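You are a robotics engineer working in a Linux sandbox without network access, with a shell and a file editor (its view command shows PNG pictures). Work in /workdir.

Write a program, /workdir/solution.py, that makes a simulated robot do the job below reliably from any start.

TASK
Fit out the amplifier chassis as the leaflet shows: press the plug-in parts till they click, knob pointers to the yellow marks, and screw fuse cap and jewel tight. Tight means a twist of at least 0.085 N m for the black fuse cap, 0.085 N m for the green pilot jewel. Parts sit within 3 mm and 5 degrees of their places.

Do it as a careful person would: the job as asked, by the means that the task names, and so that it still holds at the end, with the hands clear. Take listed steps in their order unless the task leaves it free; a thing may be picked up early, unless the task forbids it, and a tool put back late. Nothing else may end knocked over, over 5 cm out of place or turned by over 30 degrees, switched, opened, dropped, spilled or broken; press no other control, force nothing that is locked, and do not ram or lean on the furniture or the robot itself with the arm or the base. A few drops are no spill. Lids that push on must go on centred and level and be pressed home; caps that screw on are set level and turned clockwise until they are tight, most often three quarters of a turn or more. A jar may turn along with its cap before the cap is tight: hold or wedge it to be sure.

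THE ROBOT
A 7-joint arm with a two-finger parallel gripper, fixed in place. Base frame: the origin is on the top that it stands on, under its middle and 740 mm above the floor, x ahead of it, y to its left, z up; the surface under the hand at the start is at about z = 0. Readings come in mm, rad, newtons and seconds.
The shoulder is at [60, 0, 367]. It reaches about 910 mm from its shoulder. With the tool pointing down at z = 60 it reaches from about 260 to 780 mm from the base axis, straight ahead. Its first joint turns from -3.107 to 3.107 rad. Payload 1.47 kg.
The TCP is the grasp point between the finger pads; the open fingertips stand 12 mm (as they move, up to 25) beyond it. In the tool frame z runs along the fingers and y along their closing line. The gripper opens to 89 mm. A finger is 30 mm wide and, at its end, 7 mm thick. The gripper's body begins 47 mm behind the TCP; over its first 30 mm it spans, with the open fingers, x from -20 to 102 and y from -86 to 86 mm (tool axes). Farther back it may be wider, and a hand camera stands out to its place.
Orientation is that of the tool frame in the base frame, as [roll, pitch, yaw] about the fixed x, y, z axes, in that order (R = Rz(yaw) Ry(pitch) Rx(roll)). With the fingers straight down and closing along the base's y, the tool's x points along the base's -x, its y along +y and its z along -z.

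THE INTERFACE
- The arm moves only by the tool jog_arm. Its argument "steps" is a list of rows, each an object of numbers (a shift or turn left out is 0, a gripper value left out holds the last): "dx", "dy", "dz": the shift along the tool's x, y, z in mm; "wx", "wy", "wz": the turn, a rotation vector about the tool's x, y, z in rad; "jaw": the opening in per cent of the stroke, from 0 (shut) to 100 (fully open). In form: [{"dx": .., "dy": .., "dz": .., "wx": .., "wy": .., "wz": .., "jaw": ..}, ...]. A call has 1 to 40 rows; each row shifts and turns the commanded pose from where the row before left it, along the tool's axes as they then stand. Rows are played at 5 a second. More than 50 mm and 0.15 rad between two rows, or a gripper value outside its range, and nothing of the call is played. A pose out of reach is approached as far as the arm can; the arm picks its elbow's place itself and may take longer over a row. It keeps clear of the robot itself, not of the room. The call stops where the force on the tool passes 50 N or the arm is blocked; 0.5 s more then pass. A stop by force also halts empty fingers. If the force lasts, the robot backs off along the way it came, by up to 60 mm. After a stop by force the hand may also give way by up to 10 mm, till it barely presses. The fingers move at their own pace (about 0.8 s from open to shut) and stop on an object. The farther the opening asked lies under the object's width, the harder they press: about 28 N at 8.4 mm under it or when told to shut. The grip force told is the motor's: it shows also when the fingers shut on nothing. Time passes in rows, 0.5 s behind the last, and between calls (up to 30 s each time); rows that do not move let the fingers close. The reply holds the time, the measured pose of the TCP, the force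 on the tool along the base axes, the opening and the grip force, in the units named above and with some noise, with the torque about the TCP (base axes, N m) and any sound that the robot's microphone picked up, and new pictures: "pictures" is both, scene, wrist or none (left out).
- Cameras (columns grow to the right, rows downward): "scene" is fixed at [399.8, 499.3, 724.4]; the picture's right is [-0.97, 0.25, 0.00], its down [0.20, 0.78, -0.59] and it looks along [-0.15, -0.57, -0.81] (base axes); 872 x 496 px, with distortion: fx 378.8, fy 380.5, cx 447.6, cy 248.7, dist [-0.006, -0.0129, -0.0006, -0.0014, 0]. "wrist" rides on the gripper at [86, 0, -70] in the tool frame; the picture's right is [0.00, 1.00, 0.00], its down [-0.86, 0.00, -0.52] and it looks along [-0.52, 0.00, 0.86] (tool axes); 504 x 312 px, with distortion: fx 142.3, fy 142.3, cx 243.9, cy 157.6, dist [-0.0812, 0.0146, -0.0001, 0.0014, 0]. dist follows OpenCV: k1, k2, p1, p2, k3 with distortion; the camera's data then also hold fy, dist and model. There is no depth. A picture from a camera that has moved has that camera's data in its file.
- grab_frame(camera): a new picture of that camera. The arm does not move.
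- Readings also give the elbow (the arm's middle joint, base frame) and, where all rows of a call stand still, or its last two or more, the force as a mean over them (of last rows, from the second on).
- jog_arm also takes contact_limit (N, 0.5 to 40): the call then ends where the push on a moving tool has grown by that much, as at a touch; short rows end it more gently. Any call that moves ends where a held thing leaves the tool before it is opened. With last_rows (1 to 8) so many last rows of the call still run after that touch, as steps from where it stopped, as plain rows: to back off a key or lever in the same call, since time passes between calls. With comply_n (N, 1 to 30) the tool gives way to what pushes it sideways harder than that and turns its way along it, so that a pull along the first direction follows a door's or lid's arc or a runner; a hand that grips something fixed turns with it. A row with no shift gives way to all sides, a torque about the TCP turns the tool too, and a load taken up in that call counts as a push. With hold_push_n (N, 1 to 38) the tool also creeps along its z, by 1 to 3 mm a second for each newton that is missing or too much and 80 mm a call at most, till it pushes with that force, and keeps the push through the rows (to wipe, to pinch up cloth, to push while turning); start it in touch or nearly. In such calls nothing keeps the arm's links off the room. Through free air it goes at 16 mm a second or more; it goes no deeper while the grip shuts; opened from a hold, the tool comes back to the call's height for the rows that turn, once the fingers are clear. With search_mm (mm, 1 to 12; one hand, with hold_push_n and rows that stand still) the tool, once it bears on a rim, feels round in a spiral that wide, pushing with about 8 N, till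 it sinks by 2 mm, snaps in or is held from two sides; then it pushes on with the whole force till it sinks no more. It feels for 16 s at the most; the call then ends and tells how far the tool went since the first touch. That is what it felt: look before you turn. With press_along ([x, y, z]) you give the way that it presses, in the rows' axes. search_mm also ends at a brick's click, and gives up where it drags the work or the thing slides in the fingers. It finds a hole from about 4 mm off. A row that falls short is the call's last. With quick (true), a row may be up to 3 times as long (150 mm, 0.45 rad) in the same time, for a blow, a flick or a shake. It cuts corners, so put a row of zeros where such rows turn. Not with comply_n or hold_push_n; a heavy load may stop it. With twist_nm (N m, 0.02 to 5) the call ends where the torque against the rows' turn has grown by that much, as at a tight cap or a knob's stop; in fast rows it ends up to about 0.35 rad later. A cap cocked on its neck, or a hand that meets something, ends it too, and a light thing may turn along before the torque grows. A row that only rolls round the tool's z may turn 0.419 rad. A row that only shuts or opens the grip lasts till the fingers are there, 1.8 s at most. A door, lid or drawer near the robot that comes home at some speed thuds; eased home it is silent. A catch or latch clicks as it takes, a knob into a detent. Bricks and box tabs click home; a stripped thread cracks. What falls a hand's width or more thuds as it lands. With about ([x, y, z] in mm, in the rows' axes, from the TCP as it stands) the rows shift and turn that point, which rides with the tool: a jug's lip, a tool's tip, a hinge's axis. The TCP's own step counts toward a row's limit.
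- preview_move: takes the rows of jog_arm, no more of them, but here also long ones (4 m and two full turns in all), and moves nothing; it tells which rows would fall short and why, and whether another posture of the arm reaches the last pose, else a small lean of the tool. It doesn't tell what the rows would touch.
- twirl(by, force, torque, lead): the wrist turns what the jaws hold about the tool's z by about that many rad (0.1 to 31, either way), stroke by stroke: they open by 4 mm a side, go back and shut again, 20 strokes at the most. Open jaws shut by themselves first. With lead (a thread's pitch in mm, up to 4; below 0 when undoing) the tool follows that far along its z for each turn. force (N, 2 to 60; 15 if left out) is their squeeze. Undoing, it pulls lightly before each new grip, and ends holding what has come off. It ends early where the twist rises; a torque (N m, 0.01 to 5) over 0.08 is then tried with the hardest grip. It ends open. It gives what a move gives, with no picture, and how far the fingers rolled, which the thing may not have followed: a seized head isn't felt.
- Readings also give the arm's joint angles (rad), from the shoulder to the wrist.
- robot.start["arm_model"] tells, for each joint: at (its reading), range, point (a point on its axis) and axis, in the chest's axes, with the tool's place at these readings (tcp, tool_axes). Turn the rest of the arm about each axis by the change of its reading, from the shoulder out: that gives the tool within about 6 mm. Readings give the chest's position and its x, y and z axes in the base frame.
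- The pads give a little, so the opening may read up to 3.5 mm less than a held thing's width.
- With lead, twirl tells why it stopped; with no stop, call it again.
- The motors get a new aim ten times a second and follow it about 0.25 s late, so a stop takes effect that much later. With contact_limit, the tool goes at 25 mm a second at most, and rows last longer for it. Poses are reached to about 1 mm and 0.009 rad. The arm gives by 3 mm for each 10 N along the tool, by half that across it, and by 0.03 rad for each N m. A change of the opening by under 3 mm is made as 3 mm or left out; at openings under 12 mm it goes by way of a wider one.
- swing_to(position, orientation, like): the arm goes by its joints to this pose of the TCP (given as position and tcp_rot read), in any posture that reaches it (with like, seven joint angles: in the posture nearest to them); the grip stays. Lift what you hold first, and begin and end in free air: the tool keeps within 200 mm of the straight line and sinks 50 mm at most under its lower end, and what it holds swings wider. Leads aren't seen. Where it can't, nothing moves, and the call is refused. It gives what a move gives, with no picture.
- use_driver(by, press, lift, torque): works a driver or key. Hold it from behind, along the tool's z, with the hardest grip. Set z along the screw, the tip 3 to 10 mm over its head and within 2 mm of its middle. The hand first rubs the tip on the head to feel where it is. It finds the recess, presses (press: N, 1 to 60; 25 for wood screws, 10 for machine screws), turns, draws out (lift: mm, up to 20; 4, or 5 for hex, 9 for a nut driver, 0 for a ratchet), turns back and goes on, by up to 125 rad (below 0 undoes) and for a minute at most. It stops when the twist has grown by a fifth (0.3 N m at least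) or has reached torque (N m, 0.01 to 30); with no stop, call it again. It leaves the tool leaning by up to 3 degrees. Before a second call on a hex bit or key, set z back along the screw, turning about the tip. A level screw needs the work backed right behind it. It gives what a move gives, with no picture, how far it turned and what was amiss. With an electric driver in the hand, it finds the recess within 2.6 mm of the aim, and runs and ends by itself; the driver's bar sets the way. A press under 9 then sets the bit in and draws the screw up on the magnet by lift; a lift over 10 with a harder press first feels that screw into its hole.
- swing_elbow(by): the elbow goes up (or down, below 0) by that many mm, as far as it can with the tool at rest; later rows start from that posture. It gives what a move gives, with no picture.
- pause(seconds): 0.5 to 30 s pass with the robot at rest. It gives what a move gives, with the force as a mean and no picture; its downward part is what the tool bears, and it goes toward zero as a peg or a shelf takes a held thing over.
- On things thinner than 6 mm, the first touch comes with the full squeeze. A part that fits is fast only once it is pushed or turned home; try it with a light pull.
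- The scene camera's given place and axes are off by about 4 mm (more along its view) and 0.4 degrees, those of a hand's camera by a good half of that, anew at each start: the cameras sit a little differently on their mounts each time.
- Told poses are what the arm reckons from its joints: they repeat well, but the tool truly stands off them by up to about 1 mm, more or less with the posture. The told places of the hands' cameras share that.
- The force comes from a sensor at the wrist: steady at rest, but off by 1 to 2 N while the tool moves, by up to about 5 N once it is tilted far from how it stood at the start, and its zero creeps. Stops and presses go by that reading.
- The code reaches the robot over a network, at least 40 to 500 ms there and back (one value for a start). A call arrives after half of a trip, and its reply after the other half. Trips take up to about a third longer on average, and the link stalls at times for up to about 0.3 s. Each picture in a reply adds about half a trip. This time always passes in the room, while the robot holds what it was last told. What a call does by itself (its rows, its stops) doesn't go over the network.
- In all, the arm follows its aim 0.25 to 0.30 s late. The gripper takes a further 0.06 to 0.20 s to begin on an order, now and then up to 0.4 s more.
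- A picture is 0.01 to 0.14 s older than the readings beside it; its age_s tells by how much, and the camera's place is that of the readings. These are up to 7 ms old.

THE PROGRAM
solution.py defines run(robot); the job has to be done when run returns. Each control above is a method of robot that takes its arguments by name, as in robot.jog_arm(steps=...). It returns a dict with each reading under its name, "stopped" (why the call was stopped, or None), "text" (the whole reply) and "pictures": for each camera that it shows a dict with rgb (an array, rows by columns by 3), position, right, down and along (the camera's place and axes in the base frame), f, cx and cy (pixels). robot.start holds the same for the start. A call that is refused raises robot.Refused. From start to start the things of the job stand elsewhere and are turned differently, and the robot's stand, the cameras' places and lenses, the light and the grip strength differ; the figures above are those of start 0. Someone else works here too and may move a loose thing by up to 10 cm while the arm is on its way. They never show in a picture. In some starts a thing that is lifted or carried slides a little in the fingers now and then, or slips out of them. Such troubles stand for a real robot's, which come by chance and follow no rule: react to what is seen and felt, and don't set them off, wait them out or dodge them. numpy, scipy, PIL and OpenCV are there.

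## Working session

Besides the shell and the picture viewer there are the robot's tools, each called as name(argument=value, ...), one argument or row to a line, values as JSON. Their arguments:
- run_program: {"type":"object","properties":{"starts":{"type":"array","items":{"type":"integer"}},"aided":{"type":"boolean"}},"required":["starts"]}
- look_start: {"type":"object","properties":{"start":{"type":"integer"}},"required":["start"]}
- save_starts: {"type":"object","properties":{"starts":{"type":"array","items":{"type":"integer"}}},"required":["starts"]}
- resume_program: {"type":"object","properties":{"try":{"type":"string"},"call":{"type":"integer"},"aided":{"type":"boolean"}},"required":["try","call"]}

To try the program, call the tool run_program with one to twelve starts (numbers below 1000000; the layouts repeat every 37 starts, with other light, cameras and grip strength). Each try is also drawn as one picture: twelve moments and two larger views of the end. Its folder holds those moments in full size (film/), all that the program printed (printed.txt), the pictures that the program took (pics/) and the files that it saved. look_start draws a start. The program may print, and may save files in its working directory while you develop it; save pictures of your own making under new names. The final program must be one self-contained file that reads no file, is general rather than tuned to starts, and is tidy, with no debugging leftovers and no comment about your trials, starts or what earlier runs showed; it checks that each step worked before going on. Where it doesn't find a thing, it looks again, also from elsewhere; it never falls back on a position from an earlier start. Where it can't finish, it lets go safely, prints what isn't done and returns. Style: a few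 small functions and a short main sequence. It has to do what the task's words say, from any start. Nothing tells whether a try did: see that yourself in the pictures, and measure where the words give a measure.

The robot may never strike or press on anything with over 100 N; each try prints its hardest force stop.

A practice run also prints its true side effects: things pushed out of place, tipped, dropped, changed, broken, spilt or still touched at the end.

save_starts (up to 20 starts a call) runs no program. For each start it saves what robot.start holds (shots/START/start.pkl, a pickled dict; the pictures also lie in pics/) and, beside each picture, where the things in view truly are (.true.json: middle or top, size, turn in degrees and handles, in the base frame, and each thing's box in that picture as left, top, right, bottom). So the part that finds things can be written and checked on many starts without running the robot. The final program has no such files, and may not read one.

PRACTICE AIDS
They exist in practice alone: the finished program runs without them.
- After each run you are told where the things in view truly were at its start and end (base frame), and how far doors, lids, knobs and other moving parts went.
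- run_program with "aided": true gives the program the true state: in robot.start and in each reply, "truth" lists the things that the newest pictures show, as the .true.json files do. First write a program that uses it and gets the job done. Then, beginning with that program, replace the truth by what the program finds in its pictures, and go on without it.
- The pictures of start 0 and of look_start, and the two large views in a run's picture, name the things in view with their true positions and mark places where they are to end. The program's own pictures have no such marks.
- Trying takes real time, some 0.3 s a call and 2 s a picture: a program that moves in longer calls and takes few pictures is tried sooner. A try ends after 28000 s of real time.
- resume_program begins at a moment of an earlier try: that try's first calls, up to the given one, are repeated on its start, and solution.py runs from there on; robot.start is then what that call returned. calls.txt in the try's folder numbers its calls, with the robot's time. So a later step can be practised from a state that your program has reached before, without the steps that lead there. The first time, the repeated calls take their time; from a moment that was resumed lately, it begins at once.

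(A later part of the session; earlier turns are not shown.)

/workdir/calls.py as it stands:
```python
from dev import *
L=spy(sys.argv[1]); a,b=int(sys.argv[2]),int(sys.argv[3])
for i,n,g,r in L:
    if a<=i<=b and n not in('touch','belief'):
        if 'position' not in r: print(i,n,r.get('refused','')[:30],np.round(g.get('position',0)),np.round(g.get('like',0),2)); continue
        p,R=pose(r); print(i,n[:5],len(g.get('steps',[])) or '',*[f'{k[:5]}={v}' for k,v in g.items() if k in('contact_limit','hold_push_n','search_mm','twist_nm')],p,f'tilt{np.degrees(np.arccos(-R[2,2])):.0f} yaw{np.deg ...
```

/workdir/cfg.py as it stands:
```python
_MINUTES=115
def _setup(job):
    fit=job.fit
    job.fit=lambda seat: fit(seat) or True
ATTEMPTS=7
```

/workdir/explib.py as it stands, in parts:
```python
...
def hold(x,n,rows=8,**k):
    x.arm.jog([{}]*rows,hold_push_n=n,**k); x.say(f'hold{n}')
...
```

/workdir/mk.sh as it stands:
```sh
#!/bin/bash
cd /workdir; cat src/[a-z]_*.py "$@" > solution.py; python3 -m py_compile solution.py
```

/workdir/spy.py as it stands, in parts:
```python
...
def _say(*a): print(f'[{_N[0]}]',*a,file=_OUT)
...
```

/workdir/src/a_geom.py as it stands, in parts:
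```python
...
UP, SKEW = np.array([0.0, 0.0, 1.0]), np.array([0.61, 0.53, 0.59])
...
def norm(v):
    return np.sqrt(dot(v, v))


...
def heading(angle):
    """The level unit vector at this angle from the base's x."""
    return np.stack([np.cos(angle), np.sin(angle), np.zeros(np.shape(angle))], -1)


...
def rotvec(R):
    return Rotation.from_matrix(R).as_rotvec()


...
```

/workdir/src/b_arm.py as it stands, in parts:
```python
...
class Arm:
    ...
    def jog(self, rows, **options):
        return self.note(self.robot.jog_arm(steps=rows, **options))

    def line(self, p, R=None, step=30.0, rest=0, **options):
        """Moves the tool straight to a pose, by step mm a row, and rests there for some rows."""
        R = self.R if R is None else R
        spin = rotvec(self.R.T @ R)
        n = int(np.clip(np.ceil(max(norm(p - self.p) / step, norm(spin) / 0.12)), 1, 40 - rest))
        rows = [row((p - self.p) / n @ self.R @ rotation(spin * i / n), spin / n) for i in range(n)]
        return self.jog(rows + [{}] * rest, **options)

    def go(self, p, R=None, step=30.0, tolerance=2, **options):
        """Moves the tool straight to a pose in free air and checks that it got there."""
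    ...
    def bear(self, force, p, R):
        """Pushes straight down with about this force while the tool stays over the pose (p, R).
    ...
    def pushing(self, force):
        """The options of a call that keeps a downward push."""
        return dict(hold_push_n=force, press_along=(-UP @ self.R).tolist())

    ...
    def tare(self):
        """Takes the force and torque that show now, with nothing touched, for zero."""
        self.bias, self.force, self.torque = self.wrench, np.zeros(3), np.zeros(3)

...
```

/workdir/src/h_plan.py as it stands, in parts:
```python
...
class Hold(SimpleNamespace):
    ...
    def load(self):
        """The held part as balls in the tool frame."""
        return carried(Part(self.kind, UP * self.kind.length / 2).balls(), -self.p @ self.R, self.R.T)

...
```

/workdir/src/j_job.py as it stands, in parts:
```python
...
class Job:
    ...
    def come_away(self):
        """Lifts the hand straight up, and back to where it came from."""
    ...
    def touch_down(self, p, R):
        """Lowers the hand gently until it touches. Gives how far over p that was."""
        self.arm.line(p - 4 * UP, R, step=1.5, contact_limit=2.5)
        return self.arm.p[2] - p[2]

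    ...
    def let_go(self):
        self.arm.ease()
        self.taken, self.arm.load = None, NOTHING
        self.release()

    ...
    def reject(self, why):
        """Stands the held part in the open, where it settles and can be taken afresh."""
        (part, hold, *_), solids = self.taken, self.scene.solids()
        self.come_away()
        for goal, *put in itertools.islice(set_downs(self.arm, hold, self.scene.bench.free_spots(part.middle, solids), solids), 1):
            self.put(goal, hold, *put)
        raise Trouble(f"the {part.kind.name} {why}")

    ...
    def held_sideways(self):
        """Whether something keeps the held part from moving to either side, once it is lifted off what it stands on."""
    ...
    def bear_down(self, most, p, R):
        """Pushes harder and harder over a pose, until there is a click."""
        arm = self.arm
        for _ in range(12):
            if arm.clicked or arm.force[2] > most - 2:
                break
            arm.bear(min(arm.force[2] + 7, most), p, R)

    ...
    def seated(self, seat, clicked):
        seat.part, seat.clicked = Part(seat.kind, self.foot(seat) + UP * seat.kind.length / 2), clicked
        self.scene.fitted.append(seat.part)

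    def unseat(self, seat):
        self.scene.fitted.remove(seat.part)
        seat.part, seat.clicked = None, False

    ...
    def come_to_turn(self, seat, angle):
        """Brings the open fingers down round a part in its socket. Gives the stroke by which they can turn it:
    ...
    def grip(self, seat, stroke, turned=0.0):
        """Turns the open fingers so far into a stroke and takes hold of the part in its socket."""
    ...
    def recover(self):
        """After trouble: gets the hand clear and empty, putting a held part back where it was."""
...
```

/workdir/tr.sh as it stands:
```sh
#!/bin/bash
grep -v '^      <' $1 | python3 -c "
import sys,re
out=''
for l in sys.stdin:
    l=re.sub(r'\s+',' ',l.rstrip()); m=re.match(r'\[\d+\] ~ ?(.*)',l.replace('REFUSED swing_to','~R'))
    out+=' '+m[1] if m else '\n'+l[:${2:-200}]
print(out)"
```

```bash
cd /workdir && cp -r src old/src13 && cat > cfg_link.py <<'EOF'
_MINUTES=25
ATTEMPTS=7
def _setup(job):
    seat=[s for s in job.seats if s.kind is LINK_PLUG][0]
    job.seats=[seat]
    fit=job.fit; arm=job.arm; rng=np.random.default_rng(_S)
    def cycle(v,off):
        job.failures=0; job.recover()
        stroke=job.come_to_turn(seat,0.1); hold=job.way_out[0]
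        h=13 if v==0 else 10
        stroke.p=stroke.p+UP*(h+1-hold.height)
        job.grip(seat,stroke); p,R=arm.p,arm.R
        if arm.line(arm.p+UP*25,step=1.3,contact_limit=40)['stopped']: _say('!! stuck'); job.let_go(); job.come_away(); return
        part=seat.part; job.unseat(seat); job.taken,arm.load=(part,*job.way_out),hold.load()
        p=p-UP+off*heading(rng.uniform(0,7)); arm.go(p+20*UP,R); arm.tare(); arm.clicked=False
        _say('CYCLE',v,f'{off:.1f}')
        T=job.touch_down(p,R)
        if v==2:
            arm.jog([{}]*10,comply_n=1.5,**arm.pushing(12)); _say('~comply',arm.p-p,f'{np.degrees(norm(rotvec(arm.R@R.T))):.1f}')
        if v==4:
            for f in (6,11,16): 
                if not arm.clicked: arm.bear(f,p,R)
        if not arm.clicked and arm.p[2]>p[2]+5.3:
            arm.jog([{}]*8,search_mm=3,**arm.pushing(5 if v==3 else 11))
        ent=arm.clicked or arm.p[2]<p[2]+seat.play and norm((arm.p-p)[:2])<5
        side=not ent and job.held_sideways()
        if ent or side: job.bear_down(seat.push,arm.p,R)
        _say('RESULT',v,f'{off:.1f}',int(arm.clicked),int(ent),int(side),f'{arm.p[2]-p[2]:.1f}',f'{norm((arm.p-p)[:2]):.1f}')
        if not arm.clicked: job.reject('failed')
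        job.let_go(); job.seated(seat,True); job.come_away()
    def many(s):
        if not fit(s): return False
        for i in range(30):
            try: cycle(i%5,[0.6,1.2,1.8][i//5%3])
            except Trouble as t:
                _say('!! cycle',t)
                if not fit(s): return False
        return True
    job.fit=many
EOF
cp cfg_link.py cfg.py && ./mk.sh spy.py
```

```text
(no output)
```

run_program(
  starts=[197,198,202,200],
  aided=true,
)

```text
start 197: the program ran to its end; ended at 1638 s after 805 calls; force stops 0; side effects: link plug is still touched; picture: runs/039_start197/film.png
truly, at the start (base frame, mm): amplifier chassis middle [272.0, 167.0, 51.0], turned -87.0 degrees; blue filter capacitor middle [333.0, -95.0, 49.0], turned 162.0 degrees; blue filter capacitor middle [311.0, -267.0, 15.0], turned 2.0 degrees; white cartridge fuse middle [197.0, -73.0, 21.0], turned -90.0 degrees; black-based output valve middle [382.0, -73.0, 53.0], turned -90.0 degrees; black-based output valve middle [382.0, -130.0, 53.0], turned -90.0 degrees; brown-based rectifier valve middle [382.0, -187.0, 56.0], turned -90.0 degrees; preamp valve middle [465.0, 476.0, 11.0], turned -116.0 degrees; screening can middle [396.0, 621.0, 14.0], turned 37.0 degrees; preamp valve middle [318.0, 490.0, 41.0], turned -90.0 degrees; screening can middle [388.0, 460.0, 32.0], turned -138.0 degrees; preamp valve middle [318.0, 433.0, 41.0], turned -90.0 degrees; screening can middle [398.0, 366.0, 14.0], turned 86.0 degrees; cream pointer knob middle [257.0, 547.0, 28.0], turned -55.0 degrees; cream pointer knob middle [250.0, 417.0, 28.0], turned 115.0 degrees; cream pointer knob middle [152.0, 625.0, 10.0], turned -49.0 degrees
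truly, at the end (base frame, mm): amplifier chassis middle [272.0, 167.0, 51.0], turned -87.0 degrees; blue filter capacitor middle [333.0, -95.0, 49.0], turned 162.0 degrees; blue filter capacitor middle [311.0, -267.0, 15.0], turned 2.0 degrees; white cartridge fuse middle [197.0, -73.0, 21.0], turned -90.0 degrees; black-based output valve middle [382.0, -73.0, 53.0], turned -90.0 degrees; black-based output valve middle [381.0, -129.0, 53.0], turned -88.0 degrees; brown-based rectifier valve middle [382.0, -187.0, 56.0], turned -90.0 degrees; preamp valve middle [465.0, 476.0, 11.0], turned -116.0 degrees; screening can middle [396.0, 621.0, 14.0], turned 37.0 degrees; preamp valve middle [318.0, 490.0, 41.0], turned -90.0 degrees; screening can middle [388.0, 460.0, 32.0], turned -138.0 degrees; preamp valve middle [318.0, 433.0, 41.0], turned -90.0 degrees; screening can middle [398.0, 366.0, 14.0], turned 86.0 degrees; cream pointer knob middle [257.0, 547.0, 28.0], turned -55.0 degrees; cream pointer knob middle [250.0, 417.0, 28.0], turned 115.0 degrees; cream pointer knob middle [152.0, 625.0, 10.0], turned -49.0 degrees
Trouble with the link plug: the link plug has moved.
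Trouble with the link plug: the fingers met something at the link plug.
Trouble with the link plug: the link plug didn't sit right.
Trouble with the link plug: the link plug has jammed on its socket.
Trouble with the link plug: the link plug has jammed on its socket.
LIMIT

start 198: the program ran to its end; ended at 1488 s after 793 calls; force stops 1, the hardest at 50 N; side effects: none; picture: runs/039_start198/film.png
truly, at the start (base frame, mm): amplifier chassis middle [248.0, 128.0, 51.0], turned -90.0 degrees; blue filter capacitor middle [410.0, -64.0, 31.0], turned 7.0 degrees; blue filter capacitor middle [349.0, -292.0, 31.0], turned 106.0 degrees; white cartridge fuse middle [197.0, -123.0, 21.0], turned -90.0 degrees; black-based output valve middle [382.0, -123.0, 53.0], turned -90.0 degrees; black-based output valve middle [382.0, -180.0, 53.0], turned -90.0 degrees; brown-based rectifier valve middle [382.0, -237.0, 56.0], turned -90.0 degrees; preamp valve middle [320.0, 558.0, 11.0], turned 35.0 degrees; screening can middle [391.0, 597.0, 14.0], turned -68.0 degrees; preamp valve middle [318.0, 438.0, 41.0], turned -90.0 degrees; screening can middle [400.0, 435.0, 32.0], turned 145.0 degrees; preamp valve middle [319.0, 381.0, 41.0], turned -90.0 degrees; screening can middle [387.0, 361.0, 32.0], turned -100.0 degrees; cream pointer knob middle [257.0, 495.0, 28.0], turned -55.0 degrees; cream pointer knob middle [258.0, 381.0, 28.0], turned -110.0 degrees; cream pointer knob middle [123.0, 496.0, 10.0], turned -143.0 degrees
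truly, at the end (base frame, mm): amplifier chassis middle [248.0, 128.0, 51.0], turned -90.0 degrees; blue filter capacitor middle [410.0, -64.0, 31.0], turned 7.0 degrees; blue filter capacitor middle [349.0, -292.0, 31.0], turned 106.0 degrees; white cartridge fuse middle [197.0, -123.0, 21.0], turned -90.0 degrees; black-based output valve middle [382.0, -123.0, 53.0], turned -90.0 degrees; black-based output valve middle [382.0, -180.0, 53.0], turned -90.0 degrees; brown-based rectifier valve middle [382.0, -237.0, 56.0], turned -90.0 degrees; preamp valve middle [320.0, 558.0, 11.0], turned 35.0 degrees; screening can middle [391.0, 597.0, 14.0], turned -68.0 degrees; preamp valve middle [318.0, 438.0, 41.0], turned -90.0 degrees; screening can middle [400.0, 435.0, 32.0], turned 145.0 degrees; preamp valve middle [319.0, 381.0, 41.0], turned -90.0 degrees; screening can middle [387.0, 361.0, 32.0], turned -100.0 degrees; cream pointer knob middle [257.0, 495.0, 28.0], turned -55.0 degrees; cream pointer knob middle [258.0, 381.0, 28.0], turned -110.0 degrees; cream pointer knob middle [123.0, 496.0, 10.0], turned -143.0 degrees
The chassis is fitted out.

start 202: the program ran to its end; ended at 1728 s after 828 calls; force stops 0; side effects: none; picture: runs/039_start202/film.png
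truly, at the start (base frame, mm): amplifier chassis middle [270.0, 180.0, 51.0], turned -90.0 degrees; blue filter capacitor middle [406.0, -17.0, 31.0], turned 89.0 degrees; blue filter capacitor middle [409.0, -180.0, 49.0], turned -132.0 degrees; white cartridge fuse middle [197.0, -73.0, 21.0], turned -90.0 degrees; black-based output valve middle [382.0, -73.0, 53.0], turned -90.0 degrees; black-based output valve middle [382.0, -130.0, 53.0], turned -90.0 degrees; brown-based rectifier valve middle [260.0, -289.0, 18.0], turned 91.0 degrees; preamp valve middle [318.0, 547.0, 41.0], turned -90.0 degrees; screening can middle [334.0, 620.0, 14.0], turned 106.0 degrees; preamp valve middle [318.0, 490.0, 41.0], turned -90.0 degrees; screening can middle [396.0, 494.0, 32.0], turned 124.0 degrees; preamp valve middle [318.0, 386.0, 10.0], turned -111.0 degrees; screening can middle [371.0, 432.0, 32.0], turned 104.0 degrees; cream pointer knob middle [257.0, 547.0, 28.0], turned -55.0 degrees; cream pointer knob middle [257.0, 433.0, 28.0], turned -110.0 degrees; cream pointer knob middle [170.0, 509.0, 28.0], turned 35.0 degrees
truly, at the end (base frame, mm): amplifier chassis middle [270.0, 180.0, 51.0], turned -90.0 degrees; blue filter capacitor middle [406.0, -17.0, 31.0], turned 89.0 degrees; blue filter capacitor middle [409.0, -179.0, 49.0], turned -132.0 degrees; black-based output valve middle [382.0, -73.0, 53.0], turned -90.0 degrees; black-based output valve middle [382.0, -130.0, 53.0], turned -90.0 degrees; brown-based rectifier valve middle [260.0, -289.0, 18.0], turned 91.0 degrees; preamp valve middle [318.0, 547.0, 41.0], turned -90.0 degrees; screening can middle [334.0, 620.0, 14.0], turned 106.0 degrees; preamp valve middle [318.0, 490.0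, 41.0], turned -90.0 degrees; screening can middle [396.0, 494.0, 32.0], turned 124.0 degrees; preamp valve middle [318.0, 386.0, 10.0], turned -111.0 degrees; screening can middle [371.0, 432.0, 32.0], turned 104.0 degrees; cream pointer knob middle [257.0, 547.0, 28.0], turned -55.0 degrees; cream pointer knob middle [257.0, 433.0, 28.0], turned -110.0 degrees; cream pointer knob middle [170.0, 509.0, 28.0], turned 35.0 degrees; cream pointer knob middle [129.0, 450.0, 10.0], turned -20.0 degrees
Trouble with the link plug: the link plug didn't sit right.
Trouble with the link plug: the fingers met something at the link plug.
Trouble with the link plug: the fingers met something at the link plug.
Trouble with the link plug: the arm fell short.
Trouble with the link plug: the fingers met something at the link plug.
LIMIT

start 200: the program ran to its end; ended at 1228 s after 599 calls; force stops 0; side effects: none; picture: runs/039_start200/film.png
truly, at the start (base frame, mm): amplifier chassis middle [270.0, 180.0, 51.0], turned -90.0 degrees; blue filter capacitor middle [308.0, -31.0, 45.0], turned -53.0 degrees; blue filter capacitor middle [284.0, -147.0, 49.0], turned 20.0 degrees; white cartridge fuse middle [197.0, -73.0, 21.0], turned -90.0 degrees; black-based output valve middle [382.0, -73.0, 53.0], turned -90.0 degrees; black-based output valve middle [382.0, -130.0, 53.0], turned -90.0 degrees; brown-based rectifier valve middle [415.0, -289.0, 18.0], turned -29.0 degrees; preamp valve middle [444.0, 517.0, 11.0], turned 160.0 degrees; screening can middle [335.0, 674.0, 14.0], turned 133.0 degrees; preamp valve middle [320.0, 490.0, 41.0], turned -86.0 degrees; screening can middle [384.0, 494.0, 50.0], turned -86.0 degrees; preamp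 valve middle [324.0, 433.0, 41.0], turned -86.0 degrees; screening can middle [370.0, 412.0, 32.0], turned 67.0 degrees; cream pointer knob middle [256.0, 543.0, 28.0], turned -51.0 degrees; cream pointer knob middle [254.0, 437.0, 28.0], turned -167.0 degrees; cream pointer knob middle [111.0, 524.0, 10.0], turned 14.0 degrees
truly, at the end (base frame, mm): amplifier chassis middle [270.0, 180.0, 51.0], turned -90.0 degrees; blue filter capacitor middle [308.0, -30.0, 45.0], turned -55.0 degrees; blue filter capacitor middle [284.0, -148.0, 49.0], turned 20.0 degrees; white cartridge fuse middle [197.0, -74.0, 21.0], turned -90.0 degrees; black-based output valve middle [382.0, -74.0, 53.0], turned -90.0 degrees; black-based output valve middle [382.0, -131.0, 53.0], turned -90.0 degrees; brown-based rectifier valve middle [415.0, -289.0, 18.0], turned -29.0 degrees; preamp valve middle [444.0, 517.0, 11.0], turned 160.0 degrees; screening can middle [335.0, 674.0, 14.0], turned 133.0 degrees; preamp valve middle [320.0, 490.0, 41.0], turned -86.0 degrees; screening can middle [384.0, 494.0, 50.0], turned -86.0 degrees; preamp valve middle [324.0, 433.0, 41.0], turned -86.0 degrees; screening can middle [370.0, 412.0, 32.0], turned 67.0 degrees; cream pointer knob middle [256.0, 543.0, 28.0], turned -51.0 degrees; cream pointer knob middle [254.0, 437.0, 28.0], turned -167.0 degrees; cream pointer knob middle [111.0, 524.0, 10.0], turned 14.0 degrees
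LIMIT
```

```bash
cd /workdir; cat runs/039_*/trace.txt | grep RESULT | awk '{k=$3" "$4; n[k]++; c[k]+=$5; s[k]+=$7} END{for(k in n) print k,n[k],"clicked",c[k],"side",s[k]}' | sort; for r in runs/039_start197 runs/039_start202; do ./tr.sh $r/trace.txt 150 | cut -c1-260 | awk '/^\[[0-9]+\] CYCLE/{l=$0; next} /RESULT/{if($5==0) print l; if($5==0) print; next} {print}' ; done
```

```text
0 0.6 6 clicked 5 side 2
0 1.2 6 clicked 5 side 0
0 1.8 5 clicked 4 side 0
1 0.6 6 clicked 5 side 1
1 1.2 5 clicked 4 side 0
1 1.8 4 clicked 4 side 0
2 0.6 6 clicked 6 side 0
2 1.2 5 clicked 5 side 0
2 1.8 4 clicked 4 side 0
3 0.6 6 clicked 4 side 1
3 1.2 5 clicked 4 side 0
3 1.8 4 clicked 3 side 0
4 0.6 6 clicked 5 side 1
4 1.2 5 clicked 4 side 0
4 1.8 3 clicked 3 side 0

[0] fit [link plug (152, -10)]
[51] survey [269.888, 167.59, 4.758] [-0.0, 330.0, 55.0] 1
[58] examine <link plug [255.9 -73.1 23.5] up s0.76 v0.0>
[58] take <link plug [255.9 -73.1 23.5] up s0.76 v0.0> (lean -0 w24.0 o36 s0.0 h13 r1.4) [255.9 -73.1 48.9] tilt0 insert sh0.0 T6.7 search 3 [ 0.1 2.2 -0.7] SIDE1 -1.3/9 -1.9/16 -2.9/20 -3.5/24 -3.6/26 press T4.7 4.5/3 4.3/12 3.8/17(d1.5) snap 1.3/18(d1.9) sh0
[109] ## pop
[110] CYCLE 0 0.6 T7.4 search 3 [ 0.2 -0.9 -0.6] SIDE1 -1.2/8 -1.7/13 -2.8/19 -3.8/25
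[120] RESULT 0 0.6 0 0 1 3.3 0.4
[124] put <link plug [ 421.7 -306. 12.5] up s1.00 v0.0> (lean -0 w24.0 o36 s0.0 h11 r0.5) [ 421.7 -306. 35.9] tilt0 T2.0
[130] !! cycle the link plug failed
[130] fit [link plug (152, -10)]
[137] examine <link plug [ 419.8 -304.8 12.5] up s0.74 v0.0>
[137] take <link plug [ 419.8 -304.8 12.5] up s0.74 v0.0> (lean -0 w24.0 o36 s0.0 h13 r1.4) [ 419.8 -304.8 37.9] tilt0
[142] !! take the link plug has moved
[156] examine <link plug [ 337. -344.6 12.5] up s0.71 v0.0>
[163] examine <link plug [ 336.9 -344.5 12.5] up s0.72 v0.0>
[163] take <link plug [ 336.9 -344.5 12.5] up s0.72 v0.0> (lean -0 w24.0 o36 s0.0 h13 r1.4) [ 336.9 -344.5 37.9] tilt0 insert R R sh0.0 T7.8 search 3 [-10. 5. -2.3] SIDE0 T6.3 search 3 [-5. 2.6 -3.1] SIDE0 T6.1 search 3 [-7.9 1.6 -3.9] SIDE1 -0.2/11 -0.5/18 -0
[225] !! come_to_turn the fingers met something at the link plug press T8.7 8.5/3 pull sh0.5 stroke0.10 tilt0
[249] put <link plug [ 421.7 -306. 12.5] up s1.00 v0.0> (lean -0 w24.0 o36 s0.0 h11 r0.5) [ 421.7 -306. 35.9] tilt0 T-1.1
[255] !! pull the link plug didn't sit right
[306] survey [269.953, 167.366, 4.758] [6.0, 331.0, 55.0] 1
[315] examine <link plug [ 420.7 -278.8 12. ] [-0.11, 0.99, 0.0] s0.65 v0.0>
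[315] take <link plug [ 420.7 -278.8 12. ] [-0.11, 0.99, 0.0] s0.65 v0.0> (lean 62 w24.0 o36 s-2.5 h15 r1.5) [ 419.2 -264.8 31.5] tilt28
[325] put <link plug [ 302.8 -331.7 12.5] up s1.00 v0.0> (lean 62 w24.0 o36 s-2.5 h15 r1.5) [ 321.6 -331.7 27.8] tilt59 R R T2.1
[344] examine <link plug [ 301.8 -331.8 12.5] up s0.68 v0.0>
[344] take <link plug [ 301.8 -331.8 12.5] up s0.68 v0.0> (lean -0 w24.0 o36 s0.0 h13 r1.4) [ 301.8 -331.8 37.9] tilt0 insert R R sh0.5 T8.0 search 3 [ 0.2 -2. -0.6] SIDE1 -0.9/8 -1.4/15 -2.8/17 -3.2/22 snap -5.9/17 press T1.8 1.7/3 sh0.4 stroke0.10 tilt0
[395] ## pop
[396] CYCLE 1 0.6 T8.1 search 3 [-0.7 1. -0.6] SIDE1 -0.5/9 -0.9/15 -2.1/19 -3.0/24 -3.3/26
[407] RESULT 1 0.6 0 0 1 3.4 1.0
[412] put <link plug [ 421.8 -306.2 12.5] up s1.00 v0.0> (lean -0 w24.0 o36 s0.0 h11 r0.5) [ 421.8 -306.2 35.9] tilt0 T3.4
[418] !! cycle the link plug failed
[418] fit [link plug (152, -10)]
[425] examine <link plug [ 420.9 -305.2 12.5] up s0.74 v0.0>
[425] take <link plug [ 420.9 -305.2 12.5] up s0.74 v0.0> (lean -0 w24.0 o36 s0.0 h13 r1.4) [ 420.9 -305.2 37.9] tilt0 insert R R R sh0.5 T11.3 search 3 [-3.4 0.1 -2.2] SIDE1 -0.4/16 -1.2/19 -1.9/23(d1.8) -2.2/25(d1.7)
[461] put <link plug [ 421.8 -306.2 12.5] up s1.00 v0.0> (lean -0 w24.0 o36 s0.0 h13 r1.4) [ 421.9 -305.9 37.9] tilt0 T6.8
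[467] !! insert the link plug has jammed on its socket
[475] examine <link plug [ 420.2 -305.7 12.5] up s0.74 v0.0>
[475] take <link plug [ 420.2 -305.7 12.5] up s0.74 v0.0> (lean -0 w24.0 o36 s0.0 h13 r1.4) [ 420.2 -305.7 37.9] tilt0 insert R R R sh0.0 T7.8 search 3 [-0.9 -1.1 -0.4] SIDE1 -0.7/8 -1.4/14 -2.6/20 -3.2/24 -3.2/24 press T3.8 3.8/3 3.7/11 3.7/18 3.3/25 snap 0.4
[532] ## pop
[553] ## pop
[554] CYCLE 3 0.6 T8.3 search 3 [-0.3 1.5 -1.3] SIDE1 -1.1/7 -1.6/14 -2.9/19 -3.4/25(d1.6)
[564] RESULT 3 0.6 0 0 1 3.8 0.2
[568] put <link plug [ 421.8 -306.2 12.5] up s1.00 v0.0> (lean -0 w24.0 o36 s0.0 h11 r0.5) [ 421.8 -306.2 35.9] tilt0 T-1.1
[574] !! cycle the link plug failed
[574] fit [link plug (152, -10)]
[583] examine <link plug [ 421.3 -307.7 12.5] up s0.75 v0.0>
[583] take <link plug [ 421.3 -307.7 12.5] up s0.75 v0.0> (lean -0 w24.0 o36 s0.0 h13 r1.4) [ 421.3 -307.7 37.9] tilt0 insert R R sh0.5 T7.4 search 3 [-2. 1.4 -0.5] SIDE0 T7.3 search 3 [-6.2 1.7 -2.4] 0.0/7 -0.5/15 -1.9/20 -2.3/25 press T5.1 5.1/3 5.0/11 4.8/1
[641] ## pop
[642] CYCLE 4 0.6 T7.9 7.1/3 6.0/8 5.6/14 search 3 [ 0.8 -1.2 -0.1] SIDE1 -0.6/10 -1.1/17 -2.6/22 -3.2/25
[655] RESULT 4 0.6 0 0 1 3.3 1.1
[659] put <link plug [ 421.8 -306.2 12.5] up s1.00 v0.0> (lean -0 w24.0 o36 s0.0 h11 r0.5) [ 421.8 -306.2 35.9] tilt0 T-0.7
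[665] !! cycle the link plug failed
[665] fit [link plug (152, -10)]
[673] examine <link plug [ 421.4 -305.1 12.5] up s0.73 v0.0>
[673] take <link plug [ 421.4 -305.1 12.5] up s0.73 v0.0> (lean -0 w24.0 o36 s0.0 h13 r1.4) [ 421.4 -305.1 37.9] tilt0 insert R R sh0.4 T10.8 search 3 [ 0.8 -3.6 -1.2] SIDE1 -1.0/10 -2.4/16(d1.6) -2.9/19(d1.8) -3.5/26
[706] put <link plug [ 421.8 -306.2 12.5] up s1.00 v0.0> (lean -0 w24.0 o36 s0.0 h13 r1.4) [ 421.9 -306. 38.1] tilt0 T3.0
[712] !! insert the link plug has jammed on its socket
[720] examine <link plug [ 423.1 -301.6 12.5] up s0.72 v0.0>
[720] take <link plug [ 423.1 -301.6 12.5] up s0.72 v0.0> (lean -0 w24.0 o36 s0.0 h13 r1.4) [ 423.1 -301.6 37.9] tilt0 insert R R R sh0.5 T8.0 search 3 [ 0.3 -1. -0.5] SIDE1 -1.3/8 -1.8/15 -2.8/20 -3.3/23 snap -6.1/18 press T1.2 1.2/4 sh0.6 stroke0.10 tilt0
[774] ## pop
[795] ## pop
[805] !! LIMIT
[805] end 25 min, cpu 62 s, rss 222 MB

[0] fit [link plug (152, -10)] R
[49] survey [269.339, 179.537, 4.711] [17.0, 334.0, 55.0] 1
[58] examine <link plug [257.4 -74.3 23.5] up s0.78 v0.0>
[58] take <link plug [257.4 -74.3 23.5] up s0.78 v0.0> (lean -0 w24.0 o36 s0.0 h13 r1.4) [257.4 -74.3 48.9] tilt0 insert sh0.9 T8.3 search 3 [-0.7 -1.9 -2.5] 0.3/8(d1.5) 0.2/15(d1.8) -0.5/22(d1.8) snap -3.2/15(d1.7) press T1.0 0.9/3 sh0.7 stroke0.10 tilt0
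[100] ## pop
[126] ## pop
[147] ## pop
[167] ## pop
[168] CYCLE 3 0.6 T8.1 search 3 [-0.1 0.7 -1.1] SIDE0
[173] RESULT 3 0.6 0 0 0 8.3 2.6
[175] put <link plug [ 418.7 -320.7 12.5] up s1.00 v0.0> (lean -0 w24.0 o36 s0.0 h11 r0.5) [ 418.7 -320.7 35.9] tilt0 R R T-1.1
[186] !! cycle the link plug failed
[186] fit [link plug (152, -10)]
[192] examine <link plug [ 420.7 -320.3 12.5] up s0.70 v0.0>
[192] take <link plug [ 420.7 -320.3 12.5] up s0.70 v0.0> (lean -0 w24.0 o36 s0.0 h13 r1.4) [ 420.7 -320.3 37.9] tilt0 insert R R sh0.6 T6.1 search 3 [-2.5 0.1 -2.4] 0.0/9 -0.1/17(d1.6) snap -2.5/15(d1.5) press T1.3 1.2/4 sh0.5 stroke0.10 tilt0
[239] ## pop
[261] ## pop
[262] CYCLE 0 1.2 T7.6 search 3 [ 2.1 -0.6 -0.5] SIDE0
[267] RESULT 0 1.2 0 0 0 7.5 3.9
[269] put <link plug [ 418.7 -320.7 12.5] up s1.00 v0.0> (lean -0 w24.0 o36 s0.0 h11 r0.5) [ 418.7 -320.7 35.9] tilt0 T1.1
[275] !! cycle the link plug failed
[275] fit [link plug (152, -10)]
[281] examine <link plug [ 420.8 -317.8 12.5] up s0.68 v0.0>
[281] take <link plug [ 420.8 -317.8 12.5] up s0.68 v0.0> (lean -0 w24.0 o36 s0.0 h13 r1.4) [ 420.8 -317.8 37.9] tilt0 insert R R sh0.7 T6.8 search 3 [ 3.3 -2.8 -0.7] -0.5/7 -0.4/14 -0.7/23 -1.0/27 press T0.1 0.3/4 -0.1/12 -0.3/19 -0.5/27 -0.5/36 -0.6/44 -0.6/
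[334] put <link plug [ 418.7 -320.7 12.5] up s1.00 v0.0> (lean -0 w24.0 o36 s0.0 h11 r0.5) [ 418.7 -320.7 35.9] tilt0 T-0.0
[340] !! pull the link plug didn't sit right
[354] examine <link plug [ 407.9 -336.9 12. ] [-0.31, -0.95, 0.0] s0.70 v0.0>
[354] take <link plug [ 407.9 -336.9 12. ] [-0.31, -0.95, 0.0] s0.70 v0.0> (lean 62 w24.0 o36 s-2.5 h15 r1.5) [ 403.6 -350.3 31.5] tilt28
[364] put <link plug [ 178.7 -320.3 12.5] up s1.00 v0.0> (lean 62 w24.0 o36 s-2.5 h15 r1.5) [ 162.4 -329.7 27.8] tilt59 T4.3
[377] examine <link plug [ 179.4 -320.3 12.5] up s0.64 v0.0>
[377] take <link plug [ 179.4 -320.3 12.5] up s0.64 v0.0> (lean -0 w24.0 o36 s0.0 h13 r1.4) [ 179.4 -320.3 37.9] tilt0
[384] !! take the fingers met something at the link plug
[393] examine <link plug [ 179.1 -320.6 12.5] up s0.66 v0.0>
[400] examine <link plug [ 179.1 -320.7 12.5] up s0.61 v0.0>
[400] take <link plug [ 179.1 -320.7 12.5] up s0.61 v0.0> (lean -0 w24.0 o36 s0.0 h13 r1.4) [ 179.1 -320.7 37.9] tilt0 insert R R R sh0.1 T5.4 search 3 [ 1.1 -0.9 -0.2] -0.2/9 -1.0/14 -1.8/19 -4.2/17 snap -5.1/24 press T1.2 1.2/4 sh0.0 stroke0.10 tilt0
[450] ## pop
[451] CYCLE 1 1.2 T7.7 search 3 [-1.3 1.1 -0.1] SIDE0
[457] RESULT 1 1.2 0 0 0 8.4 5.6
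[459] put <link plug [ 418.7 -320.7 12.5] up s1.00 v0.0> (lean -0 w24.0 o36 s0.0 h11 r0.5) [ 418.7 -320.7 35.9] tilt0 T-1.1
[465] !! cycle the link plug failed
[465] fit [link plug (152, -10)]
[472] examine <link plug [ 420.3 -319.7 12.5] up s0.71 v0.0>
[472] take <link plug [ 420.3 -319.7 12.5] up s0.71 v0.0> (lean -0 w24.0 o36 s0.0 h13 r1.4) [ 420.3 -319.7 37.9] tilt0 insert R R sh0.7 T5.7 search 3 [ 0. -1.3 -1.1] 0.0/10 -0.8/14 -2.0/20 snap -4.2/19 press T2.3 2.2/3 sh0.8 stroke0.10 tilt0
[519] ## pop
[540] ## pop
[541] CYCLE 3 1.2 T8.2 search 3 [-0.2 -0.2 -0.7] SIDE0
[547] RESULT 3 1.2 0 0 0 9.8 6.2
[549] put <link plug [ 418.7 -320.7 12.5] up s1.00 v0.0> (lean -0 w24.0 o36 s0.0 h11 r0.5) [ 418.7 -320.7 35.9] tilt0 T-1.2
[555] !! cycle the link plug failed
[555] fit [link plug (152, -10)]
[563] examine <link plug [ 419.5 -320.1 12.5] up s0.69 v0.0>
[563] take <link plug [ 419.5 -320.1 12.5] up s0.69 v0.0> (lean -0 w24.0 o36 s0.0 h13 r1.4) [ 419.5 -320.1 37.9] tilt0 insert R R sh1.0 T6.1 search 3 [-3.2 -0.4 -2.4] 0.1/9 0.0/18 -1.0/22 snap -3.5/15 press T0.8 0.8/3 sh0.8 stroke0.10 tilt0
[609] ## pop
[630] ## pop
[631] CYCLE 0 1.8 T6.3 search 3 [-3.8 2.5 -1.2] -0.1/10 -0.3/20 -0.5/28
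[636] RESULT 0 1.8 0 1 0 3.9 4.5
[639] put <link plug [ 418.7 -320.7 12.5] up s1.00 v0.0> (lean -0 w24.0 o36 s0.0 h11 r0.5) [ 418.7 -320.7 35.9] tilt0 T1.6
[645] !! cycle the link plug failed
[645] fit [link plug (152, -10)]
[659] examine <link plug [ 431.1 -302.3 12. ] [0.37, 0.93, 0.0] s0.69 v0.0>
[659] take <link plug [ 431.1 -302.3 12. ] [0.37, 0.93, 0.0] s0.69 v0.0> (lean -90 w24.0 o36 s7.5 h15 r0.8) [ 432. -300.1 29.4] tilt0
[668] put <link plug [ 418.7 -320.7 12. ] [0.5, 0.87, 0.0] s1.00 v0.0> (lean -90 w24.0 o36 s7.5 h15 r0.8) [ 419.8 -318.6 29.4] tilt0 T-0.3
[681] examine <link plug [ 420.2 -320.5 12. ] [0.43, 0.9, 0.0] s0.64 v0.0>
[681] take <link plug [ 420.2 -320.5 12. ] [0.43, 0.9, 0.0] s0.64 v0.0> (lean -90 w24.0 o36 s7.5 h17 r0.8) [ 422.3 -316.2 29.4] tilt0
[690] put <link plug [ 418.7 -320.7 12. ] [0.0, 1.0, 0.0] s1.00 v0.0> (lean -90 w24.0 o36 s7.5 h17 r0.8) [ 418.7 -315.9 29.4] tilt0 T0.5
[702] examine <link plug [ 419.7 -322.7 12. ] [-0.02, 1.0, 0.0] s0.68 v0.0>
[702] take <link plug [ 419.7 -322.7 12. ] [-0.02, 1.0, 0.0] s0.68 v0.0> (lean 62 w24.0 o36 s-2.5 h15 r1.5) [ 419.4 -308.6 31.5] tilt28
[708] !! take the fingers met something at the link plug
[718] examine <link plug [ 419.5 -322.5 12. ] [-0.04, 1.0, 0.0] s0.66 v0.0>
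[725] examine <link plug [ 419.4 -323. 12. ] [0.02, 1.0, 0.0] s0.63 v0.0>
[725] take <link plug [ 419.4 -323. 12. ] [0.02, 1.0, 0.0] s0.63 v0.0> (lean -33 w24.0 o36 s-2.5 h12 r1.1) [ 419.9 -302.1 28.1] tilt57
[731] !! take the arm fell short
[742] examine <link plug [ 419.1 -322.2 12. ] [0.0, 1.0, 0.0] s0.65 v0.0>
[742] take <link plug [ 419.1 -322.2 12. ] [0.0, 1.0, 0.0] s0.65 v0.0> (lean 62 w24.0 o36 s-2.5 h15 r1.5) [ 419.2 -308.2 31.5] tilt28
[748] !! take the fingers met something at the link plug R R R R retreat R R R R retreat R R R R retreat
[826] survey [269.688, 179.689, 4.712] [29.0, 334.0, 55.0] 1
[828] !! LIMIT
[828] end 25 min, cpu 68 s, rss 225 MB
```

```bash
cd /workdir && for r in runs/039_*/; do ./tr.sh $r/trace.txt 150 | grep "CYCLE [24]" | cut -c1-200; done; python3 calls.py 039_202 700 760 | cut -c1-230
```

```text
[533] CYCLE 2 0.6 T8.3 comply [-0.6 0.4 5. ] 0.1 -0.4/20 -0.9/24 snap -3.7/17
[642] CYCLE 4 0.6 T7.9 7.1/3 6.0/8 5.6/14 search 3 [ 0.8 -1.2 -0.1] SIDE1 -0.6/10 -1.1/17 -2.6/22 -3.2/25
[127] CYCLE 2 0.6 T7.7 comply [-0.2 0.5 3.9] 0.5 -2.3/11 snap -3.3/18
[167] CYCLE 4 0.6 T6.9 6.4/4 5.2/9 3.5/14 snap -2.8/12
[223] CYCLE 2 1.2 T8.2 comply [ 0.3 -0.7 3.7] 0.3 -2.0/11 snap -3.2/18
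[264] CYCLE 4 1.2 T6.0 5.9/4 4.6/10 3.2/15 snap -1.9/15
[319] CYCLE 2 1.8 T5.9
[450] CYCLE 4 1.8 T6.8 6.3/4(d1.5) 4.9/10(d1.7) 3.9/12(d2.1) -2.0/11 snap -3.4/14
[502] CYCLE 2 0.6 T8.1 comply [-0.5 -0.2 4.6] 0.3 -2.0/11 snap -3.7/18
[540] CYCLE 4 0.6 T7.1 6.2/3 4.3/9 3.1/13 -2.3/11 snap -3.8/12
[601] CYCLE 2 1.2 T8.3 comply [ 0.6 -0.6 3.7] 0.2 -2.0/11 snap -3.3/19
[637] CYCLE 4 1.2 T2.6 0.8/2 -0.9/9 -2.0/16 0.0/25
[744] CYCLE 2 1.8 T8.0 comply [ 0.5 -0.9 4.1] 0.2 snap -2.5/11
[781] CYCLE 4 1.8 T7.3 6.8/3(d1.5) 4.9/7(d1.7) 2.9/13(d1.8) -2.0/10 snap -3.2/16
[130] CYCLE 2 0.6 T8.4 comply [-0.4 -0.3 3.5] 0.2 snap -2.4/8
[167] CYCLE 4 0.6 T8.8 7.6/2 6.0/6 4.6/9 snap -3.1/8
[218] CYCLE 2 1.2 T8.1 comply [ 0.7 -0.7 3.6] 0.1 snap -2.0/8
[255] CYCLE 4 1.2 T8.4 7.6/2 6.0/6 4.3/10 snap -3.2/7
[305] CYCLE 2 1.8 T7.1 comply [-1. -0.1 2.5] 0.3 snap -1.2/13
[343] CYCLE 4 1.8 T7.4 7.4/2 5.3/6 3.5/9(d1.6) -1.9/8 snap -3.3/12
[393] CYCLE 2 0.6 T7.7 comply [ 0.7 -0. 2.7] 0.2 snap -1.7/11
[432] CYCLE 4 0.6 T7.7 7.0/1 5.2/6 3.6/11 snap -2.6/12
[487] CYCLE 2 1.2 T7.9 comply [-1.1 0.6 3.3] 0.2 snap -2.1/8
[524] CYCLE 4 1.2 T7.9 6.3/3 5.2/7 3.8/10 snap -2.9/8
[573] CYCLE 2 1.8 T5.9 comply [-1.3 -0.4 2.8] 0.4 snap -2.4/8
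[148] CYCLE 2 0.6 T7.2 comply [-0.6 0.2 4.6] 0.3 -0.9/17 -1.6/22 snap -4.6/15
[240] CYCLE 4 0.6 T7.6 7.3/3 5.8/8 4.6/14 -1.2/19 snap -3.8/16
[520] CYCLE 2 1.2 T7.2 comply [-0.7 -0. 4.3] 0.2 -0.6/16 -3.0/17 snap -4.2/23
[610] CYCLE 4 1.2 T9.0 7.5/3 6.1/9 5.1/14 -0.7/19 snap -3.6/16
700 swing  [ 380.1 -437.7  210.8] tilt8 yaw-71 F [0.2, 0.4, 0.5] op 88.9   [-0.79  0.43 -0.21  1.81  0.24  1.    0.1 ] 
701 swing  [ 405.6 -356.5  145.9] tilt26 yaw-87 F [0.5, 0.3, 0.4] op 88.9   [-0.83  0.57 -0.12  1.8   0.44  1.14  0.35] 
702 grab_frame  0 0
703 jog_a 1 [ 406.  -356.1  145.5] tilt26 yaw-87 F [0.7, 0.4, 0.2] op 36.4  
704 swing  [ 470.5 -360.8  257.8] tilt37 yaw109 F [-0.6, -0.1, 0.6] op 36.4   [-0.37  0.39 -0.09  1.87  2.31 -0.54  1.44] 
705 swing  [ 419.5 -308.3  234.8] tilt28 yaw92 F [-0.8, 0.3, 0.5] op 36.4   [-0.36  0.39 -0.06  1.89  2.5  -0.74  1.58] 
706 jog_a 7 [ 418.6 -308.7   73.4] tilt28 yaw91 F [-0.6, 0.3, 0.4] op 36.4  
707 grab_frame  0 0
708 jog_a 6 conta=5 [ 418.7 -308.8   67.2] tilt28 yaw91 F [-0.4, 0.1, 1.2] op 36.4 stopped in row 3: the force on the tool changed by as much a 
709 jog_a 1 [ 418.8 -308.7   67.3] tilt28 yaw91 F [-0.6, 0.3, 4.0] op 36.4  
710 jog_a 3 [ 420.  -308.6   69.1] tilt28 yaw91 F [-0.5, 0.3, 0.2] op 36.4  
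711 jog_a 2 [ 419.7 -309.2   73.7] tilt28 yaw91 F [-0.4, 0.1, 0.5] op 36.4  
712 jog_a 7 [ 419.2 -308.2  235.2] tilt28 yaw91 F [-0.6, 0.2, 0.3] op 36.4  
713 jog_a 1 [ 419.2 -308.3  234.9] tilt28 yaw91 F [-0.7, 0.2, 0.4] op 88.9  
714 swing  [ 427.  -286.2  145.4] tilt26 yaw92 F [-0.5, 0.4, 0.5] op 88.9   [-0.3   0.61 -0.06  1.87  2.45 -0.68  1.76] 
715 grab_frame  0 0
716 swing  [ 491.4 -379.4  163.4] tilt27 yaw-104 F [0.6, 0.2, 0.5] op 88.9   [-0.67  0.59 -0.24  1.76  0.75  0.96  0.51] 
717 swing  [ 411.7 -358.7  146.2] tilt26 yaw-89 F [0.8, 0.3, 0.5] op 88.9   [-0.69  0.62 -0.28  1.74  0.49  1.21  0.34] 
718 grab_frame  0 0
719 jog_a 1 [ 411.7 -359.1  146.3] tilt26 yaw-89 F [0.9, -0.1, 0.3] op 88.9  
720 swing  [ 447.6 -370.9  198.4] tilt16 yaw11 F [-0.2, 0.2, 0.4] op 88.9   [-0.49  0.39 -0.2   1.95 -0.27  0.83 -0.7 ] 
721 swing  [ 439.2 -287.5  145.5] tilt27 yaw94 F [-0.5, 0.0, 0.4] op 88.9   [-0.41  0.31 -0.11  2.27 -0.8   0.6  -1.44] 
722 grab_frame  0 0
723 swing  [ 396.8 -372.9  185.1] tilt9 yaw-30 F [0.9, 0.3, 1.0] op 88.9   [-0.62  0.4  -0.22  1.93  0.04  0.96 -0.33] 
724 swing  [ 400.  -357.2  145.3] tilt27 yaw-86 F [1.0, 0.3, 0.3] op 88.9   [-0.75  0.56 -0.25  1.84  0.55  1.14  0.23] 
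725 grab_frame  0 0
726 jog_a 1 [ 400.4 -357.4  145.2] tilt27 yaw-86 F [0.7, 0.2, 0.2] op 36.0  
727 swing  [ 406.1 -393.6  194.4] tilt10 yaw-100 F [0.4, 0.2, 0.3] op 36.0   [-0.33  0.55 -0.62  1.78  0.35  1.11  0.65] 
728 swing  [ 414.  -427.6  186.5] tilt35 yaw-85 F [-1.0, -0.3, 0.3] op 36.0   [ 0.27  0.71 -1.05  2.14  0.03  0.4   0.94] 
729 swing  [ 420.  -302.1  235.7] tilt57 yaw-91 F [-1.7, -0.5, -0.1] op 36.0   [ 1.09  0.98 -1.46  2.58 -0.04  0.18  1.47] 
730 jog_a 7 [ 419.8 -304.2   72.3] tilt56 yaw-92 F [-0.7, -2.9, 7.7] op 36.0  
731 jog_a 2 [ 420.2 -304.1   72.3] tilt56 yaw-92 F [-1.0, -4.1, 11.8] op 36.0  
732 jog_a 3 [ 419.  -305.9   74.8] tilt58 yaw-91 F [-2.2, -0.6, 3.0] op 36.0  
733 jog_a 3 [ 417.6 -306.5   76.2] tilt59 yaw-91 F [-1.8, -0.2, 0.0] op 36.0  
734 jog_a 1 [ 417.6 -306.5   76.2] tilt59 yaw-91 F [-1.7, -0.3, 0.0] op 36.0  
735 jog_a 7 [ 419.4 -302.7  235.3] tilt58 yaw-92 F [-1.8, -0.4, 0.1] op 36.0  
736 jog_a 1 [ 419.5 -302.7  235. ] tilt59 yaw-92 F [-1.8, -0.4, 0.0] op 88.9  
737 swing  [ 476.3 -320.9  229.7] tilt32 yaw4 F [-0.9, 0.2, 0.4] op 88.9   [ 0.64  0.45 -1.22  2.3  -0.12  0.37 -0.43] 
738 swing  [ 437.1 -287.3  145.7] tilt26 yaw93 F [-0.5, 0.3, 0.3] op 88.9   [ 0.35  0.45 -0.87  2.33 -0.28  0.43 -1.8 ] 
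739 grab_frame  0 0
740 swing  [ 409.1 -429.3  243.2] tilt10 yaw-13 F [0.0, 0.2, 0.7] op 88.9   [-0.26  0.41 -0.64  1.87  0.09  0.9  -0.68] 
741 swing  [ 401.7 -358.1  145.6] tilt26 yaw-87 F [0.9, 0.2, 0.7] op 88.9   [-0.71  0.57 -0.28  1.82  0.55  1.15  0.24] 
742 grab_frame  0 0
743 jog_a 1 [ 401.5 -358.1  145.6] tilt26 yaw-86 F [0.9, 0.2, 0.7] op 35.6  
744 swing  [ 456.  -374.   237.9] tilt36 yaw108 F [-0.8, -0.1, 0.4] op 35.6   [-0.34  0.44 -0.16  1.86  2.33 -0.52  1.44] 
745 swing  [ 418.9 -307.8  235. ] tilt28 yaw90 F [-0.5, 0.2, 0.4] op 35.6   [-0.31  0.41 -0.12  1.87  2.54 -0.75  1.58] 
746 jog_a 7 [ 418.6 -308.4   73.7] tilt28 yaw90 F [-0.5, -0.3, 0.5] op 35.6  
747 grab_frame  0 0
748 jog_a 6 conta=5 [ 418.9 -309.6   67.7] tilt28 yaw90 F [-0.6, -0.4, 0.6] op 35.6 stopped in row 4: the force on the tool changed by as much a 
749 jog_a 1 [ 419.3 -308.8   67.4] tilt28 yaw90 F [-0.6, 0.0, 0.2] op 35.6  
750 jog_a 3 [ 419.3 -308.    73.8] tilt28 yaw90 F [-0.6, 0.0, 0.3] op 35.6  
751 jog_a 7 [ 418.6 -308.2  234.7] tilt28 yaw90 F [-0.5, 0.1, 0.6] op 35.6  
752 jog_a 1 [ 418.6 -308.1  234.7] tilt28 yaw90 F [-0.6, 0.0, 0.6] op 88.6  
753 swing  [ 663.2 -179.4  398.1] tilt57 yaw149 F [-0.6, -0.1, 0.4] op 88.6   [ 0.01  0.24 -0.06  1.85  1.88 -0.35  1.53] 
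754 swing  [399.3 509.5 363.2] tilt38 yaw-44 F [0.2, 0.7, 0.4] op 88.6   [0.89 0.1  0.08 2.08 0.45 0.34 1.46] 
755 swing  [257.2 318.8 168.1] tilt13 yaw-30 F [-0.1, 0.2, 0.3] op 88.6   [ 0.94  0.13  0.08  2.37 -0.02  0.88  1.56] 
756 grab_frame  0 0
757 swing  [319.8 296.8 226.6] tilt7 yaw119 F [0.2, 0.3, 0.7] op 88.6   [ 0.84 -0.16  0.03  2.56 -0.09  0.64 -1.15] 
758 swing  [291.3 248.  172.4] tilt5 yaw-180 F [0.1, 0.1, 0.6] op 88.6   [ 0.82 -0.15  0.04  2.73 -0.16  0.54 -2.15] 
759 grab_frame  0 0
760 swing  [339.4 248.2 220. ] tilt35 yaw-1 F [0.6, 0.1, 0.4] op 88.6   [ 1.46 -0.3  -0.51  2.76  1.76 -0.14 -0.96] [ 1.49 -0.3  -0.55  2.74  1.87 -0.15 -1.07]
```

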